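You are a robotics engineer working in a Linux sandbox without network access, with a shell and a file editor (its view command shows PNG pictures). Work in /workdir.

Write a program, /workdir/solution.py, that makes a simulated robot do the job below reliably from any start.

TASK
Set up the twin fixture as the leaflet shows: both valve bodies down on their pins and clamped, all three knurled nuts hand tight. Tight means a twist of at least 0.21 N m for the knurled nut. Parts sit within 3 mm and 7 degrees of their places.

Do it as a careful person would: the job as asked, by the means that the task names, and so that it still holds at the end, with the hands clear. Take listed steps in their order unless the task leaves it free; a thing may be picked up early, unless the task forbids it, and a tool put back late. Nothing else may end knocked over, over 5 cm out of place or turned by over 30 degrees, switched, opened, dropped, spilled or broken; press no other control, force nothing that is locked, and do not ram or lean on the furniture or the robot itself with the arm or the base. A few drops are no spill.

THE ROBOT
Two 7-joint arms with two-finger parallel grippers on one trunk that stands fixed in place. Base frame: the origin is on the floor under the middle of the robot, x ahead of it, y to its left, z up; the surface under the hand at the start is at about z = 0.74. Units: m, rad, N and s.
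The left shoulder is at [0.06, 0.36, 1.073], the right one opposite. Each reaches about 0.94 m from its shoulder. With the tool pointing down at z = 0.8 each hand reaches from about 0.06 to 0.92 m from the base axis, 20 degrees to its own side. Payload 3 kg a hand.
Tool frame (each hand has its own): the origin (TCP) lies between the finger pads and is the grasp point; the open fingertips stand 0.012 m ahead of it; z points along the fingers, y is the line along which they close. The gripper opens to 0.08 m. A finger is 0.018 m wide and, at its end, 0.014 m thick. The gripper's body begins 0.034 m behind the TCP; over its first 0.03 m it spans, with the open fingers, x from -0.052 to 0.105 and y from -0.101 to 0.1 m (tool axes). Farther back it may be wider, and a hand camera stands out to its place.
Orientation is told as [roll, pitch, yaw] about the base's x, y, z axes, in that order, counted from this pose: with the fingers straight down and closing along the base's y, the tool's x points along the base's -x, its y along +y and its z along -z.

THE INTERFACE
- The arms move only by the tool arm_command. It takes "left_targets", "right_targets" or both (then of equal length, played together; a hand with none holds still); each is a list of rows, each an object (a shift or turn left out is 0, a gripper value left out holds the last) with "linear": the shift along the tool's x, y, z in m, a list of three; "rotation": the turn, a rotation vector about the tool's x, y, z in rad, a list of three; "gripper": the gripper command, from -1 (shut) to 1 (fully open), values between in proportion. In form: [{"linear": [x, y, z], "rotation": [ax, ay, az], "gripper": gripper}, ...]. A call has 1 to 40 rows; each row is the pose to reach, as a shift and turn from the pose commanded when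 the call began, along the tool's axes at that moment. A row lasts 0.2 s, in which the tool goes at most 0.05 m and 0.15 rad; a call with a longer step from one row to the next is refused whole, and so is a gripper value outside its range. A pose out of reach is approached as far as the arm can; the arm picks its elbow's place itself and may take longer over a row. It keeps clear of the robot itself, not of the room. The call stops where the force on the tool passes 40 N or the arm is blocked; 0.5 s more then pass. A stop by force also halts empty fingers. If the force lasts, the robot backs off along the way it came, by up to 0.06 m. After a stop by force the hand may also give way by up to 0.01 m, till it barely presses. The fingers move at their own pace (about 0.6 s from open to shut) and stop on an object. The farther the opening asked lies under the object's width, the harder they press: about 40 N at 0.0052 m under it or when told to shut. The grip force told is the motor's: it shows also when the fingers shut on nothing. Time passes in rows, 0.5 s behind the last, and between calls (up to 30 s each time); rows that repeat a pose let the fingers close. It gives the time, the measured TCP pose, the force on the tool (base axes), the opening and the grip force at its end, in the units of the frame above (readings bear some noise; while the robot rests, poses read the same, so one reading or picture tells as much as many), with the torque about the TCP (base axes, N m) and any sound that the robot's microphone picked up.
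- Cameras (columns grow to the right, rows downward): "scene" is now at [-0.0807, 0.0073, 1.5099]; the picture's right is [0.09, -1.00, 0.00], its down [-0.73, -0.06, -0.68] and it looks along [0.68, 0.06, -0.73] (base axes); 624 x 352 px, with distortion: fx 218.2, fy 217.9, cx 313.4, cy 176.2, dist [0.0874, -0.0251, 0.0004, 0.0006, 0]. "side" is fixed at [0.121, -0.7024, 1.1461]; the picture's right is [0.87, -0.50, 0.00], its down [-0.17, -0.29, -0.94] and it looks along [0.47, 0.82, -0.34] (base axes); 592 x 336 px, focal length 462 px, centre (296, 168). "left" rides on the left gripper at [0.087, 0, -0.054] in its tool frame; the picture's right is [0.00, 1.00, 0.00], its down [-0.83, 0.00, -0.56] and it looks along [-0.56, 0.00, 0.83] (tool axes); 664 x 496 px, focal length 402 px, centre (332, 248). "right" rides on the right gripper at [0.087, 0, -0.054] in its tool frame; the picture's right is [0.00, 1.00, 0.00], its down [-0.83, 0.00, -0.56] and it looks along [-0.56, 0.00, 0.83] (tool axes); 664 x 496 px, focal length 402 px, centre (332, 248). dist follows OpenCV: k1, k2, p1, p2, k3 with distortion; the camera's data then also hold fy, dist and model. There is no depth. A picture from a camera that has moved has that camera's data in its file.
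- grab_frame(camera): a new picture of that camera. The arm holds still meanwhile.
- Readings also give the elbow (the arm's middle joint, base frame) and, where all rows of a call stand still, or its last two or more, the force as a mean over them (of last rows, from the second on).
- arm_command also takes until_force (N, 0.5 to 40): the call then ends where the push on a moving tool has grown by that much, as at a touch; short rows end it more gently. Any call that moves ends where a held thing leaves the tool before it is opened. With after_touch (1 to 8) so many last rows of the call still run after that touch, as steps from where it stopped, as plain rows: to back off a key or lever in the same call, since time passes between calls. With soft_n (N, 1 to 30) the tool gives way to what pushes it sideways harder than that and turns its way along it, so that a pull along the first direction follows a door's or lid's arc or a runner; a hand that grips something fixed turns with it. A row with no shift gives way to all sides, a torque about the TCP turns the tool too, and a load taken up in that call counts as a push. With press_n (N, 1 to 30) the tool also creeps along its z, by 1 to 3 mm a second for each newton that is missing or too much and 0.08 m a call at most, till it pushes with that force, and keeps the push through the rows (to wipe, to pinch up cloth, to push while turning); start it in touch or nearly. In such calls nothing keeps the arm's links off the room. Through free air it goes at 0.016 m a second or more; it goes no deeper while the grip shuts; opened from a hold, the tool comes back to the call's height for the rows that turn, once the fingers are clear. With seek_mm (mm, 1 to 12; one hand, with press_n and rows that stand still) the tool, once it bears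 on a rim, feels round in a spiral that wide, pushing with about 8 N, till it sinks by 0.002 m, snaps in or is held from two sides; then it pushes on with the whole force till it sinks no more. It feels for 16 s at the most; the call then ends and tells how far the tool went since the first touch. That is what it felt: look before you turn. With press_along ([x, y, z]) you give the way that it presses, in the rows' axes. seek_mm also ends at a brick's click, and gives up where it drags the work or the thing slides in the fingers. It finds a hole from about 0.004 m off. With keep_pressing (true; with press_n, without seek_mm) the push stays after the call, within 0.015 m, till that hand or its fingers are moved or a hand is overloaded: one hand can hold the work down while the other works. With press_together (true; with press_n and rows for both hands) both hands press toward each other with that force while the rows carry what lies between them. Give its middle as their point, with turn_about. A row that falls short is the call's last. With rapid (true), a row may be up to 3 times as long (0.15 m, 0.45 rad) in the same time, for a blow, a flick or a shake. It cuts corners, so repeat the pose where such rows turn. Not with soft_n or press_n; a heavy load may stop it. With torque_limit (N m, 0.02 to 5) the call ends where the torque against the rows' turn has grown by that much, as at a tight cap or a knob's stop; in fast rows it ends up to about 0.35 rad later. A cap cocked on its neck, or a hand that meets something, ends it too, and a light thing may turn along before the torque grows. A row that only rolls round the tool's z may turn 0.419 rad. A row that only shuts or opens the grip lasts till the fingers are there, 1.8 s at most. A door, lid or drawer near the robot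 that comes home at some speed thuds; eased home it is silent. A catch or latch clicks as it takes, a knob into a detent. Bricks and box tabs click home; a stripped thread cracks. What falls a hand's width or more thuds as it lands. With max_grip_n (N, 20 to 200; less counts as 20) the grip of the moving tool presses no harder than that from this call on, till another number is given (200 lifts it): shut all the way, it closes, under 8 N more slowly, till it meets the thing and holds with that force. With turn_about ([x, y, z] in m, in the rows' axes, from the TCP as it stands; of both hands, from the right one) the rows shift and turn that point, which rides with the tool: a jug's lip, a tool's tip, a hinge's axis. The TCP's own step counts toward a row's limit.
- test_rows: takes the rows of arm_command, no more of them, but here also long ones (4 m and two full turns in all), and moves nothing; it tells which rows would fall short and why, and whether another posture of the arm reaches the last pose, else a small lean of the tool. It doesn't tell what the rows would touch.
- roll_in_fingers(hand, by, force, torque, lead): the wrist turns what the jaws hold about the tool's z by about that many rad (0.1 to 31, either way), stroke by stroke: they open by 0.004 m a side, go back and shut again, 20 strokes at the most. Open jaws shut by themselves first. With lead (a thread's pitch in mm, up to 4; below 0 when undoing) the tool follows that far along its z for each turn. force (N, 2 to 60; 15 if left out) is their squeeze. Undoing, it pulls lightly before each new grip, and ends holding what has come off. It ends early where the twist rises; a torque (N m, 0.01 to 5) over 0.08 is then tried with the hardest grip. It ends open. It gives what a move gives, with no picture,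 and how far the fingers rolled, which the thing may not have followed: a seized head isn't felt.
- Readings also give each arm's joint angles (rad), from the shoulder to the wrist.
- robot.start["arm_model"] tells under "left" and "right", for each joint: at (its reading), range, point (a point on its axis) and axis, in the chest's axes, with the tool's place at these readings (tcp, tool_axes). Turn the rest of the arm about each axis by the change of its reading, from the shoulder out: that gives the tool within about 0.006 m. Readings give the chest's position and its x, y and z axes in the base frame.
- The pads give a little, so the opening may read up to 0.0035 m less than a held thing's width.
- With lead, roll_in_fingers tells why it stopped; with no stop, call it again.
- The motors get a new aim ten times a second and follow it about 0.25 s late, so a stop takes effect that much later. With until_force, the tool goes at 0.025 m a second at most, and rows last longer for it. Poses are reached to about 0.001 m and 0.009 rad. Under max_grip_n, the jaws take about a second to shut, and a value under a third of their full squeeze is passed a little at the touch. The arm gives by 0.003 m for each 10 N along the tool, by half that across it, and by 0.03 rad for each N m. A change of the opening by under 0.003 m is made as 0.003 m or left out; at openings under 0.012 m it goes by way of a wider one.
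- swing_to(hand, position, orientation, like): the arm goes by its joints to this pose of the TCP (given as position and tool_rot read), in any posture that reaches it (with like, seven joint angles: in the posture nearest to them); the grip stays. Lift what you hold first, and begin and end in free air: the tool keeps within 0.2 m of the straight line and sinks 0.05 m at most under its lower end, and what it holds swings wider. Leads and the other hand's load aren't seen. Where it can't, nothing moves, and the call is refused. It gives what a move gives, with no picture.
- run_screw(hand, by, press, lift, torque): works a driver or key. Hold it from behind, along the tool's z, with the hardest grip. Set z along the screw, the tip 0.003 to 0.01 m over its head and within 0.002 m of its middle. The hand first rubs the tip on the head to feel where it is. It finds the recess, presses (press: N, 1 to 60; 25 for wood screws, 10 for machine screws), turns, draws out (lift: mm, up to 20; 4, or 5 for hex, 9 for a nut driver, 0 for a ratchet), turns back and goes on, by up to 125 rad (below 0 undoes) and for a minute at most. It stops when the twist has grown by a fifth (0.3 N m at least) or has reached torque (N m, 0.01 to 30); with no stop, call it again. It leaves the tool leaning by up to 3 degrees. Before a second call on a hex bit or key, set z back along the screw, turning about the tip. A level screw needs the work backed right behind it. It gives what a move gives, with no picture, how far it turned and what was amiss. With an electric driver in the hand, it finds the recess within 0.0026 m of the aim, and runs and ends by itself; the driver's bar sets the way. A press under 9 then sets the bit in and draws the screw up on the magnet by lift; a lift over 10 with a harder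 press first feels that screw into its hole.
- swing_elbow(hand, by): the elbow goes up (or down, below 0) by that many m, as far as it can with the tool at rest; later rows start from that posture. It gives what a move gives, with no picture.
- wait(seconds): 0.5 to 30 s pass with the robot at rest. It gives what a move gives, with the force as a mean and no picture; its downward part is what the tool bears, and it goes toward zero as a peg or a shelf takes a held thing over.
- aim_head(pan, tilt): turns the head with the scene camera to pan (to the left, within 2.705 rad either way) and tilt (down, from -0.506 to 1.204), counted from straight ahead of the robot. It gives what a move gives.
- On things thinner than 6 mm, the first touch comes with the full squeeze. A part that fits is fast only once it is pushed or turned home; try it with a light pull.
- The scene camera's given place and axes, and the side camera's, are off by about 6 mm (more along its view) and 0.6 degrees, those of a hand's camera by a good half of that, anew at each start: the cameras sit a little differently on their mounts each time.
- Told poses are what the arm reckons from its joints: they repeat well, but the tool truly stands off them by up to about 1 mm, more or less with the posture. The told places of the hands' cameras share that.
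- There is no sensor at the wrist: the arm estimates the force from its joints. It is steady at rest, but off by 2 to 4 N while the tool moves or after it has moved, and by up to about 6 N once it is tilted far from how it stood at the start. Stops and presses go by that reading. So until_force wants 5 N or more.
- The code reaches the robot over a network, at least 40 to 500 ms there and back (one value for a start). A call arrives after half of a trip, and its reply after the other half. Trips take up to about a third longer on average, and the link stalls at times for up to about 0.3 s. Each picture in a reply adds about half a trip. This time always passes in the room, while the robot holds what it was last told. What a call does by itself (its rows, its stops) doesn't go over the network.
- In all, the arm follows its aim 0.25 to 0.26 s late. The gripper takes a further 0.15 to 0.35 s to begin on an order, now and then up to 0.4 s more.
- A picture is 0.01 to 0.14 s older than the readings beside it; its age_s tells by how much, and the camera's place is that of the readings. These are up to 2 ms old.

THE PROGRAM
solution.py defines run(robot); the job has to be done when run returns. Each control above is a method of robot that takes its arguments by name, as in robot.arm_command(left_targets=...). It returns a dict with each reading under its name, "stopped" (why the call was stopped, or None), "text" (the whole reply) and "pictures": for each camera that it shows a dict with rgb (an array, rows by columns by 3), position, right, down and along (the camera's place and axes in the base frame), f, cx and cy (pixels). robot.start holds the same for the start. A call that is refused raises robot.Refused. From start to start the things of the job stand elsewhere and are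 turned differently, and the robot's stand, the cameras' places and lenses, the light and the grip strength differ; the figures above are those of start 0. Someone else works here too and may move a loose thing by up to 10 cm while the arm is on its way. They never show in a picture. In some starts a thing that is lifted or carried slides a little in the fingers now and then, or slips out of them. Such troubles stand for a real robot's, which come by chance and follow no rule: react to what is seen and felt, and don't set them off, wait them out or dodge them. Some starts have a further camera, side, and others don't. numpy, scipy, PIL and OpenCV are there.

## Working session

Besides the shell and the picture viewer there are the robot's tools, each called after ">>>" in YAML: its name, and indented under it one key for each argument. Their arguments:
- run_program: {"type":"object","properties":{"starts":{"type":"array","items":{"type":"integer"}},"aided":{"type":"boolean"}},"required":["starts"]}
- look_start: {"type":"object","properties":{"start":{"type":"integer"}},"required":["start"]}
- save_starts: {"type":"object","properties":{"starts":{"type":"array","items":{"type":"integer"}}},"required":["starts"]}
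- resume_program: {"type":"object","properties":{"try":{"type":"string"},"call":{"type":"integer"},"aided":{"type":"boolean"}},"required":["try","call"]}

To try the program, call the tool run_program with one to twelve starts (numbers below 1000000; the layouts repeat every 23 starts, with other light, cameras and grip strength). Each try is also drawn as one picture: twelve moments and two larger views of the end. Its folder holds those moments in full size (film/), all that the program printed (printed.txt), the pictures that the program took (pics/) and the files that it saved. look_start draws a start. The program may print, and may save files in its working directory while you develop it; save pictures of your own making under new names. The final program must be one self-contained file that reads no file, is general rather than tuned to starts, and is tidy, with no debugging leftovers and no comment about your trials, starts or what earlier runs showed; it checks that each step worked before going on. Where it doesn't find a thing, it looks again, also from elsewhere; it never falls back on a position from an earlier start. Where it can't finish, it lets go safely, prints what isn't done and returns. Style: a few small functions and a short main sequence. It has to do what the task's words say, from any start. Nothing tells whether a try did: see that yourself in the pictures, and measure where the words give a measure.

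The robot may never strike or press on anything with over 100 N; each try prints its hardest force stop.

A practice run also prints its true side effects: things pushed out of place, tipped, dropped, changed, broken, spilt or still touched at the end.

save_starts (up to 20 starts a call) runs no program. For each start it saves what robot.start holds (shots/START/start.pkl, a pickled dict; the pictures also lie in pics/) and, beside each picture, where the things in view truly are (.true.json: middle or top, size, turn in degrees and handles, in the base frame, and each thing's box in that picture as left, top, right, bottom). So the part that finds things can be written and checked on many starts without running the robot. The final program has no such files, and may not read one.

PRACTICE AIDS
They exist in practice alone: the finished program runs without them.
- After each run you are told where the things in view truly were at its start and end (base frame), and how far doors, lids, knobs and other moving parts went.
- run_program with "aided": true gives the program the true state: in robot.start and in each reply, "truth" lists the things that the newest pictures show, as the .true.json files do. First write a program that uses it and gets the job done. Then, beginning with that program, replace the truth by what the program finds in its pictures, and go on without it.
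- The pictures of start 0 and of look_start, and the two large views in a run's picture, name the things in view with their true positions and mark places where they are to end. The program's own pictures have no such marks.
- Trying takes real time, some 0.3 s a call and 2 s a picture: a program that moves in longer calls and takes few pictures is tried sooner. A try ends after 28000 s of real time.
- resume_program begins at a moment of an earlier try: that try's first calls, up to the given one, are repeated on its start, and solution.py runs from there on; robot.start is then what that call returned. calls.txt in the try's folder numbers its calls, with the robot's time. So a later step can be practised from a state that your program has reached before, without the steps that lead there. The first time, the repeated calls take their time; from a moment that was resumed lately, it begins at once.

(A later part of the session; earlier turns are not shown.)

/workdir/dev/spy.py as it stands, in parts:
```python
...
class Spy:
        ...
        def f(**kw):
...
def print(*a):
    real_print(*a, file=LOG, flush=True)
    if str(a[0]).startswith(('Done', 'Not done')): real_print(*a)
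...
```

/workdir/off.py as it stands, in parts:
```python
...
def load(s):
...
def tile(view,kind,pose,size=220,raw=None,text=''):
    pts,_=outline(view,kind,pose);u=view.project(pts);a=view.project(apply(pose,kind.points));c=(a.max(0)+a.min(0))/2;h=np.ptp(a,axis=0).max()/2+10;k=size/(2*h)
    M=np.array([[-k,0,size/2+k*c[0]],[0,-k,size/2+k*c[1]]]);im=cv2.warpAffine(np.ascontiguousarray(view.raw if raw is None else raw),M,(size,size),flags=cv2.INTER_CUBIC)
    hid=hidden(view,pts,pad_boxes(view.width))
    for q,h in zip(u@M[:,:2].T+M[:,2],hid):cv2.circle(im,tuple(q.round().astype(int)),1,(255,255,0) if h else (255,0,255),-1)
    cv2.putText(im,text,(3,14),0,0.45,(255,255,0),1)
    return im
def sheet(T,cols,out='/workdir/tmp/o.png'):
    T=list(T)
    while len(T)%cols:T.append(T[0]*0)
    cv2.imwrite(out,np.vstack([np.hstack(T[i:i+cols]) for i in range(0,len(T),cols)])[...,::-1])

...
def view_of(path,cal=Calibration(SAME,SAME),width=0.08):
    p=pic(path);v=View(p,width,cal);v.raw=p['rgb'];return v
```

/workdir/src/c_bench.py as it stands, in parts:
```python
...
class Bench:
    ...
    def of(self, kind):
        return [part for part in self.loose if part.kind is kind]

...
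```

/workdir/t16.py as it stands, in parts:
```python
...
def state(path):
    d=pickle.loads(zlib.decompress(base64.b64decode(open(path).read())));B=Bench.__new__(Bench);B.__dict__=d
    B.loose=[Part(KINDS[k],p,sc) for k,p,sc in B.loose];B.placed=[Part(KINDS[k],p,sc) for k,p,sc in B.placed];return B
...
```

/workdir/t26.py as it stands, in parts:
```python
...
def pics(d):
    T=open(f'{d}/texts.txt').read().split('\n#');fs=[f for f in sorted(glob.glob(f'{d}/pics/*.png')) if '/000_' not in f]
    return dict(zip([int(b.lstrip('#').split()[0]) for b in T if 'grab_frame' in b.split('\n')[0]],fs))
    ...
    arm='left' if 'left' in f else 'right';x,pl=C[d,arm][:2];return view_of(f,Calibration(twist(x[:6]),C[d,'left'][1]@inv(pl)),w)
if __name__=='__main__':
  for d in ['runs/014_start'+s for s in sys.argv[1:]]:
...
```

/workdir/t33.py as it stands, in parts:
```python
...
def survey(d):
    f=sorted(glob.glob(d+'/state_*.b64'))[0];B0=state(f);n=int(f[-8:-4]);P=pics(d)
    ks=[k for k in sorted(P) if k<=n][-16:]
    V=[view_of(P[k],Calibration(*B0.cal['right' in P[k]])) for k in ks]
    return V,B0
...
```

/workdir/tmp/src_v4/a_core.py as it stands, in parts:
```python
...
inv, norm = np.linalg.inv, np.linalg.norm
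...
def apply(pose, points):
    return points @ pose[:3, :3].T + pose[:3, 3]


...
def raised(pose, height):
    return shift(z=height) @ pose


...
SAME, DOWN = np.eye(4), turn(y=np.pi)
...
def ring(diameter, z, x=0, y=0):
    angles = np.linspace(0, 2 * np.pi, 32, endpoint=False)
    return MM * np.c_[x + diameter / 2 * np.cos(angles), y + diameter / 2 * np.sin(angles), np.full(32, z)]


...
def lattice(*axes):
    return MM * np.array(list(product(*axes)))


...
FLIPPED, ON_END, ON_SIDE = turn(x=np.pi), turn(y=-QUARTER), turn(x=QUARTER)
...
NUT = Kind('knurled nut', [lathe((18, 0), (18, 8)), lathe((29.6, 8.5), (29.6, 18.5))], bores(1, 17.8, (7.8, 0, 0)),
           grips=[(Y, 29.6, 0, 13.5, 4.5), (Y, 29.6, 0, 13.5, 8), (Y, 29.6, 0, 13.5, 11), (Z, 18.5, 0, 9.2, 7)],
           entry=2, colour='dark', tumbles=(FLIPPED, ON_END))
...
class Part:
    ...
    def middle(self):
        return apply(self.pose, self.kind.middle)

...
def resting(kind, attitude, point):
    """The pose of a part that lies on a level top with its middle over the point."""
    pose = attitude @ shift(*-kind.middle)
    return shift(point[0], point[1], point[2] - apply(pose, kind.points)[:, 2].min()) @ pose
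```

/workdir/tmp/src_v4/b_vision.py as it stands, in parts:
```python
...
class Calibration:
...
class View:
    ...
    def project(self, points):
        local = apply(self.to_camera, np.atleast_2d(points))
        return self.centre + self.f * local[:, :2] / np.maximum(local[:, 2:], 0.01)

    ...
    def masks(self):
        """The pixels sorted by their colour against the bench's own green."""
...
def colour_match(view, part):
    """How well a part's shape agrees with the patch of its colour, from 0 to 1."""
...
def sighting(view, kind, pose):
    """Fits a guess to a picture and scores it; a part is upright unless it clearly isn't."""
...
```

View /workdir/tmp/o.png

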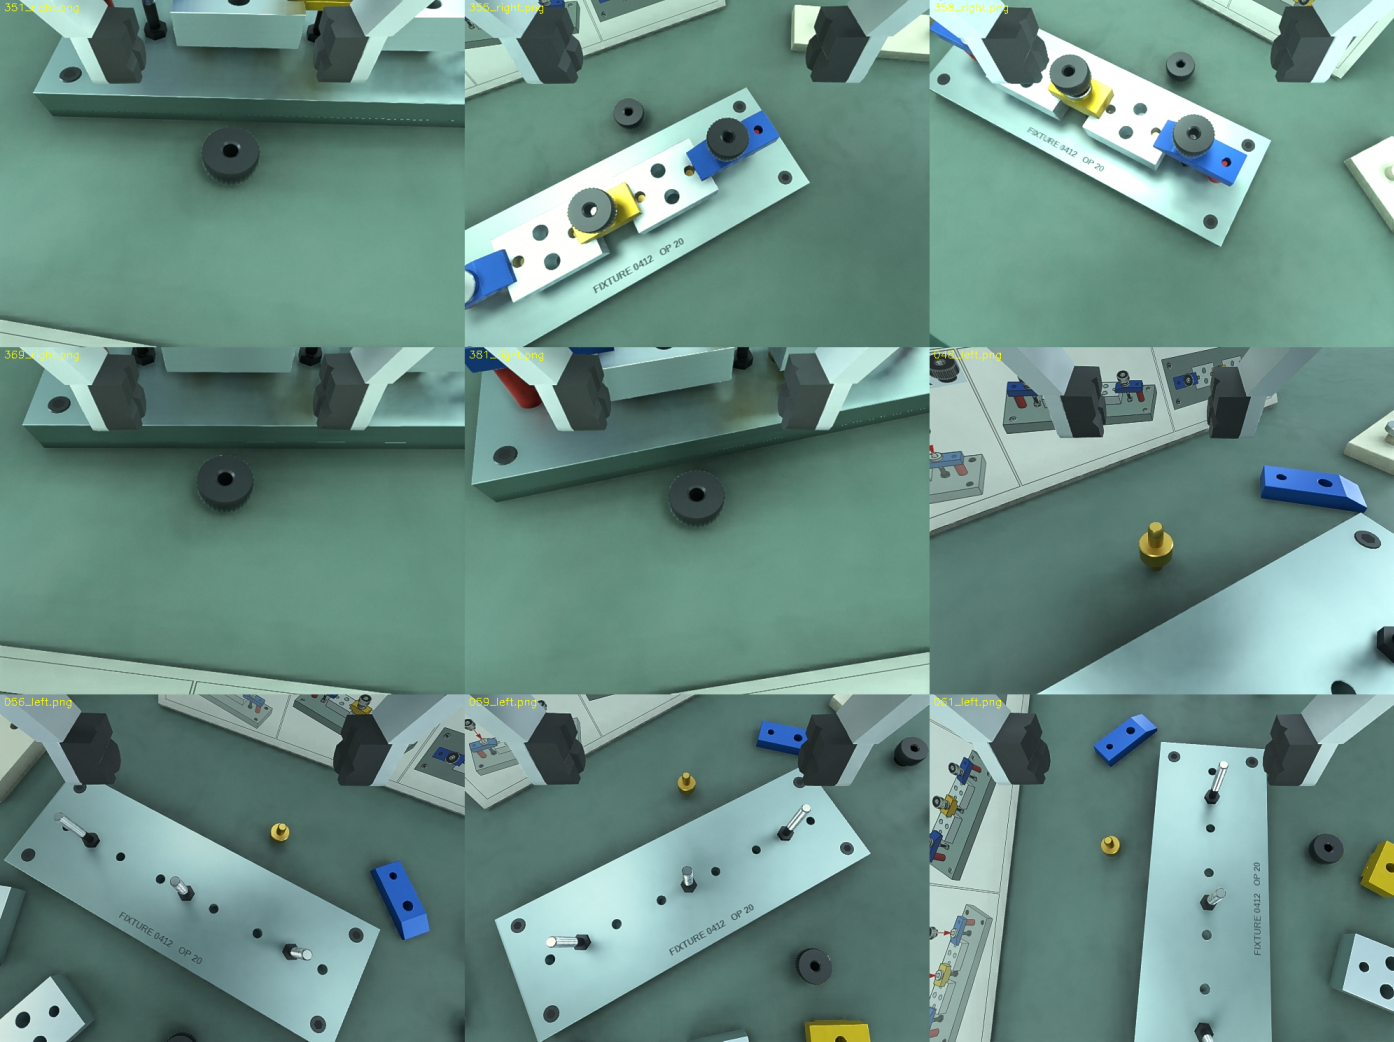

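```bash
cd /workdir; python3 - <<'E'
import re,glob,numpy as np,pickle
np.set_printoptions(suppress=True,precision=2,linewidth=200)
print([j['range'] for j in pickle.load(open('shots/0/start.pkl','rb'))['arm_model']['right']['joints']] if 0 else str(pickle.load(open('shots/0/start.pkl','rb'))['arm_model']['right'])[:900])
for d in sorted(glob.glob('runs/01[56]_*')):
    T=open(d+'/texts.txt').read();o=d[5:]
    for a in('left','right'):
        J=np.array([eval(m) for m in re.findall(a+r'_joint angles: (\[.*?\])',T)]);E=np.array([eval(m) for m in re.findall(a+r'_elbow: (\[.*?\])',T)])
        o+=f' | {a[0]} j1 {J[:,0].min():.1f} {J[:,0].max():.1f} j3 {J[:,2].min():.1f} {J[:,2].max():.1f} flip {(abs(J[:,0])>1.6).mean():.2f} ez {E[:,2].min():.2f}'
    print(o)
E
```

```text
{'at': [0.32795, -0.15882, 0.09791, 2.40227, 0.0199, 0.89815, 0.4126], 'range': [[-2.86234, 2.86234], [-1.72788, 1.72788], [-2.86234, 2.86234], [0.10472, 3.03687], [-2.86234, 2.86234], [-0.57596, 3.12414], [-3.64774, 2.07694]], 'point': [[0.06, -0.36, 0.0], [0.06, -0.36, 0.0], [0.0127, -0.3761, 0.312], [0.0868, -0.3423, 0.325], [0.4083, -0.1999, 0.15], [0.4083, -0.1999, 0.15], [0.4889, -0.1647, 0.043]], 'axis': [[0.0, 0.0, 1.0], [-0.3221, 0.9467, 0.0], [-0.1497, -0.0509, 0.9874], [-0.412, 0.9111, -0.0155], [0.7162, 0.3133, -0.6236], [-0.4007, 0.9162, 0.0001], [-0.0007, -0.0002, -1.0]], 'slides': [False, False, False, False, False, False, False], 'tcp': [0.4888, -0.1647, -0.057], 'tool_axes': [[-1.0, 0.0003, 0.0007], [0.0003, 1.0, -0.0002], [-0.0007, -0.0002, -1.0]]}
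015_start1 | l j1 -1.0 1.1 j3 -0.7 0.8 flip 0.00 ez 1.13 | r j1 -0.6 1.1 j3 -0.5 0.4 flip 0.00 ez 1.09
015_start11 | l j1 -0.7 0.9 j3 -0.7 0.7 flip 0.00 ez 1.12 | r j1 -0.6 0.7 j3 -0.4 0.7 flip 0.00 ez 1.11
015_start12 | l j1 -2.6 0.9 j3 -0.5 2.2 flip 0.08 ez 1.19 | r j1 -1.1 1.1 j3 -0.6 0.9 flip 0.00 ez 1.20
015_start13 | l j1 -1.9 0.8 j3 -0.5 2.3 flip 0.37 ez 1.10 | r j1 -2.6 0.9 j3 -0.5 2.2 flip 0.05 ez 1.08
015_start15 | l j1 -2.6 0.3 j3 -0.5 2.5 flip 0.66 ez 1.20 | r j1 -0.7 1.0 j3 -0.5 0.7 flip 0.00 ez 1.14
015_start18 | l j1 -0.6 0.5 j3 -0.6 0.6 flip 0.00 ez 1.16 | r j1 -0.7 0.5 j3 -0.4 0.6 flip 0.00 ez 1.22
015_start19 | l j1 -1.1 0.4 j3 -0.5 0.8 flip 0.00 ez 1.12 | r j1 -2.6 0.7 j3 -0.4 2.5 flip 0.14 ez 1.08
015_start20 | l j1 -2.6 0.4 j3 -0.5 2.2 flip 0.59 ez 1.14 | r j1 -2.6 0.8 j3 -0.4 2.2 flip 0.02 ez 1.08
015_start22 | l j1 -0.7 0.7 j3 -0.6 0.5 flip 0.00 ez 1.14 | r j1 -1.1 1.0 j3 -0.4 1.2 flip 0.00 ez 1.16
015_start3 | l j1 -0.8 1.1 j3 -0.5 0.8 flip 0.00 ez 1.16 | r j1 -2.6 0.9 j3 -0.4 2.2 flip 0.02 ez 1.09
015_start7 | l j1 -2.3 1.1 j3 -0.5 2.5 flip 0.59 ez 1.09 | r j1 -0.5 0.8 j3 -0.5 0.4 flip 0.00 ez 1.13
015_start8 | l j1 -1.9 0.3 j3 -0.5 2.5 flip 0.73 ez 1.18 | r j1 -0.9 1.6 j3 -1.3 0.9 flip 0.00 ez 1.13
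016_start24 | l j1 -2.2 0.7 j3 -0.6 2.5 flip 0.58 ez 1.13 | r j1 -0.7 1.0 j3 -0.5 0.7 flip 0.00 ez 1.09
016_start25 | l j1 -1.0 1.3 j3 -0.7 0.8 flip 0.00 ez 1.14 | r j1 -2.6 0.9 j3 -0.6 2.2 flip 0.09 ez 1.04
016_start29 | l j1 -0.5 1.4 j3 -0.8 0.7 flip 0.00 ez 1.12 | r j1 -2.6 0.8 j3 -0.4 2.6 flip 0.05 ez 1.12
016_start30 | l j1 -2.2 1.2 j3 -0.7 2.4 flip 0.56 ez 1.11 | r j1 -0.5 0.9 j3 -0.5 0.4 flip 0.00 ez 1.14
016_start32 | l j1 -0.8 1.2 j3 -0.9 0.7 flip 0.00 ez 1.10 | r j1 -1.0 0.7 j3 -0.4 0.8 flip 0.00 ez 1.12
016_start33 | l j1 -2.6 0.7 j3 -0.5 2.2 flip 0.22 ez 1.06 | r j1 -0.6 2.9 j3 -2.1 0.5 flip 0.10 ez 1.12
016_start36 | l j1 -2.6 0.9 j3 -0.6 2.2 flip 0.29 ez 1.15 | r j1 -0.9 0.9 j3 -0.4 0.6 flip 0.00 ez 1.08
016_start40 | l j1 -2.6 0.6 j3 -0.5 2.2 flip 0.07 ez 1.08 | r j1 -0.6 0.8 j3 -0.4 0.5 flip 0.00 ez 1.09
016_start41 | l j1 -0.7 0.9 j3 -0.6 0.8 flip 0.00 ez 1.13 | r j1 -0.7 1.0 j3 -0.6 0.6 flip 0.00 ez 1.13
016_start42 | l j1 -0.6 0.5 j3 -0.5 0.8 flip 0.00 ez 1.12 | r j1 -1.2 0.8 j3 -0.5 0.9 flip 0.00 ez 1.09
016_start43 | l j1 -2.6 1.1 j3 -0.5 2.2 flip 0.46 ez 1.12 | r j1 -2.6 0.8 j3 -0.4 2.2 flip 0.08 ez 1.08
016_start45 | l j1 -0.7 0.6 j3 -0.5 0.7 flip 0.00 ez 1.14 | r j1 -1.2 0.9 j3 -0.4 1.0 flip 0.00 ez 1.16
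```

```bash
cd /workdir; cat > t36.py <<'E'
from t16 import *
from t26 import pics
import re
def cal_view(d,n,w=0.06):
    B=state(max((f for f in sorted(glob.glob(d+'/state_*.b64')) if int(f[-8:-4])<=n)));f=pics(d)[n]
    return B,view_of(f,Calibration(*B.cal['right' in f]),w)
if __name__=='__main__':
  T=[]
  for d,n in (('runs/016_start40',305),('runs/016_start40',309),('runs/016_start32',422),('runs/015_start3',274)):
    B,v=cal_view(d,n);p=min(B.of(NUT),key=lambda p:norm(v.project(p.middle)[0]-[332,230]))
    T.append(tile(v,NUT,raised(p.pose,1),330,text='raw') if 0 else cv2.resize(v.raw[tuple(slice(int(c-h),int(c+h)) for c,h in zip(v.project(p.middle)[0][::-1],[np.ptp(v.project(apply(p.pose,NUT.points)),axis=0).max()/2+10]*2))][::-1,::-1],(330,330),interpolation=cv2.INTER_CUBIC))
    for rest in (SAME,FLIPPED):
        S=[sighting(v,NUT,resting(NUT,rest,np.r_[p.middle[:2]+o[:2],B.z])) for o in lattice(range(-9,10,3),range(-9,10,3),[0])];s=max(S,key=lambda s:s.score)
        T.append(tile(v,NUT,s.pose,330,text=f'{s.score:.2f} col {colour_match(v,s):.2f}'))
    T.append(tile(v,NUT,s.pose,330,raw=np.repeat(v.masks['dark'][...,None]*200,3,2)))
  sheet(T,4)
E
python3 t36.py
```

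```text
(no output)
```

View /workdir/tmp/o.png

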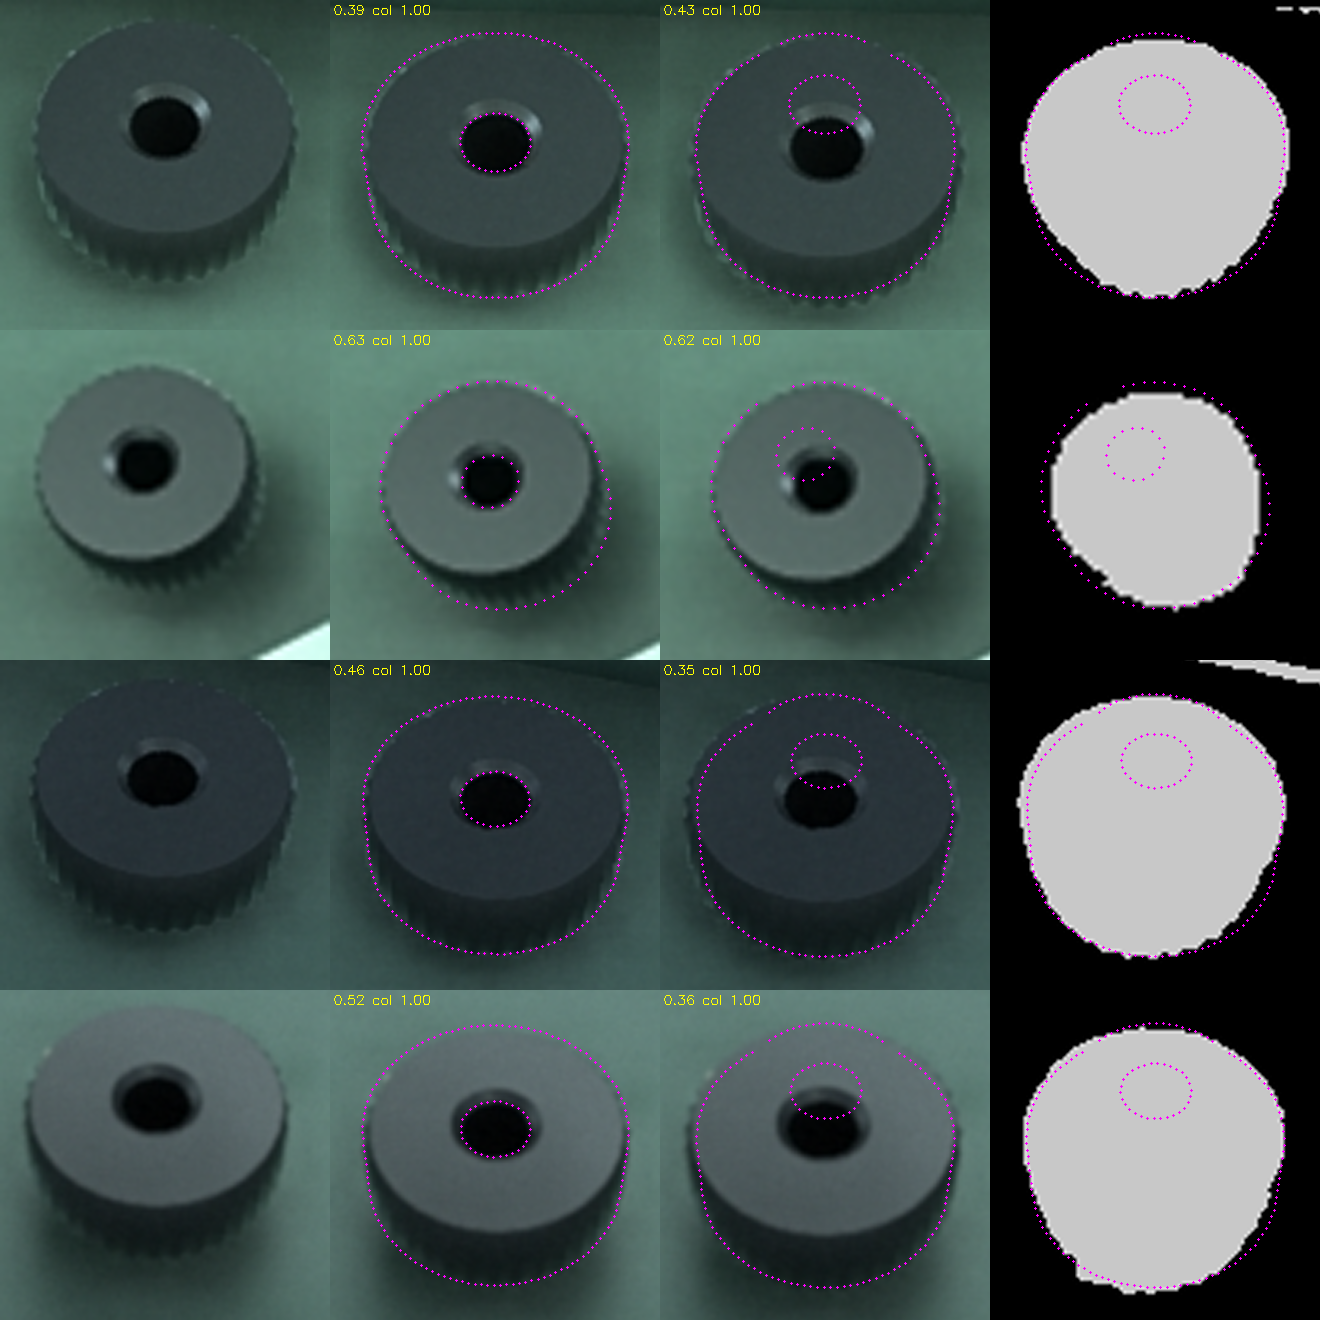

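```bash
cd /workdir; cat > t37.py <<'E'
from t36 import *
from multiprocessing import Pool
E=[]
for d in sorted(glob.glob('runs/01[56]_*')):
    k=None
    for l in open(d+'/log.txt'):
        m=re.match(r'#(\d+) t\d+ ([a-z ]+?) (ROUGH )?(STOPOVER )?(left|right) c.*? \((.*?)\)',l)
        if m and 'nut' in m[2]:E.append((d,int(m[1]),np.array(eval(m[6]))))
base=list(NUT.marks)
V=[base]+[base+[(ring(D,Z),1),(ring(17.6,0.2),-1)] for D,Z in ((29.0,18.8),(28.4,19),(29.4,18.5))]
def one(e):
    d,n,at=e;n=min(k for k in pics(d) if k>n);B,v=cal_view(d,n);p=min(B.of(NUT),key=lambda p:norm(p.middle[:2]-at[:2]));o=[]
    for marks in V:
        NUT.marks=marks
        for rest in (SAME,FLIPPED):
            o.append(max(sighting(v,NUT,resting(NUT,rest,np.r_[p.middle[:2]+o_[:2],B.z])).score for o_ in lattice(range(-6,7,3),range(-6,7,3),[0])))
    return o
if __name__=='__main__':
    R=np.array(Pool(2).map(one,E));R=R[R[:,0]>0.2];print(len(R));print(np.percentile(R,[0,5,25,50,100],axis=0));print((R[:,::2]-R[:,1::2]).min(0))
E
time python3 t37.py
```

```text
78
[[0.39 0.28 0.41 0.17 0.49 0.17 0.38 0.17]
 [0.5  0.31 0.47 0.27 0.55 0.27 0.44 0.27]
 [0.56 0.35 0.53 0.3  0.66 0.3  0.53 0.3 ]
 [0.62 0.37 0.57 0.31 0.71 0.31 0.57 0.31]
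 [0.75 0.45 0.73 0.4  0.81 0.4  0.66 0.4 ]]
[-0.04  0.02  0.22  0.08]
real	2m22.529s
user	4m39.522s
sys	0m0.707s
```

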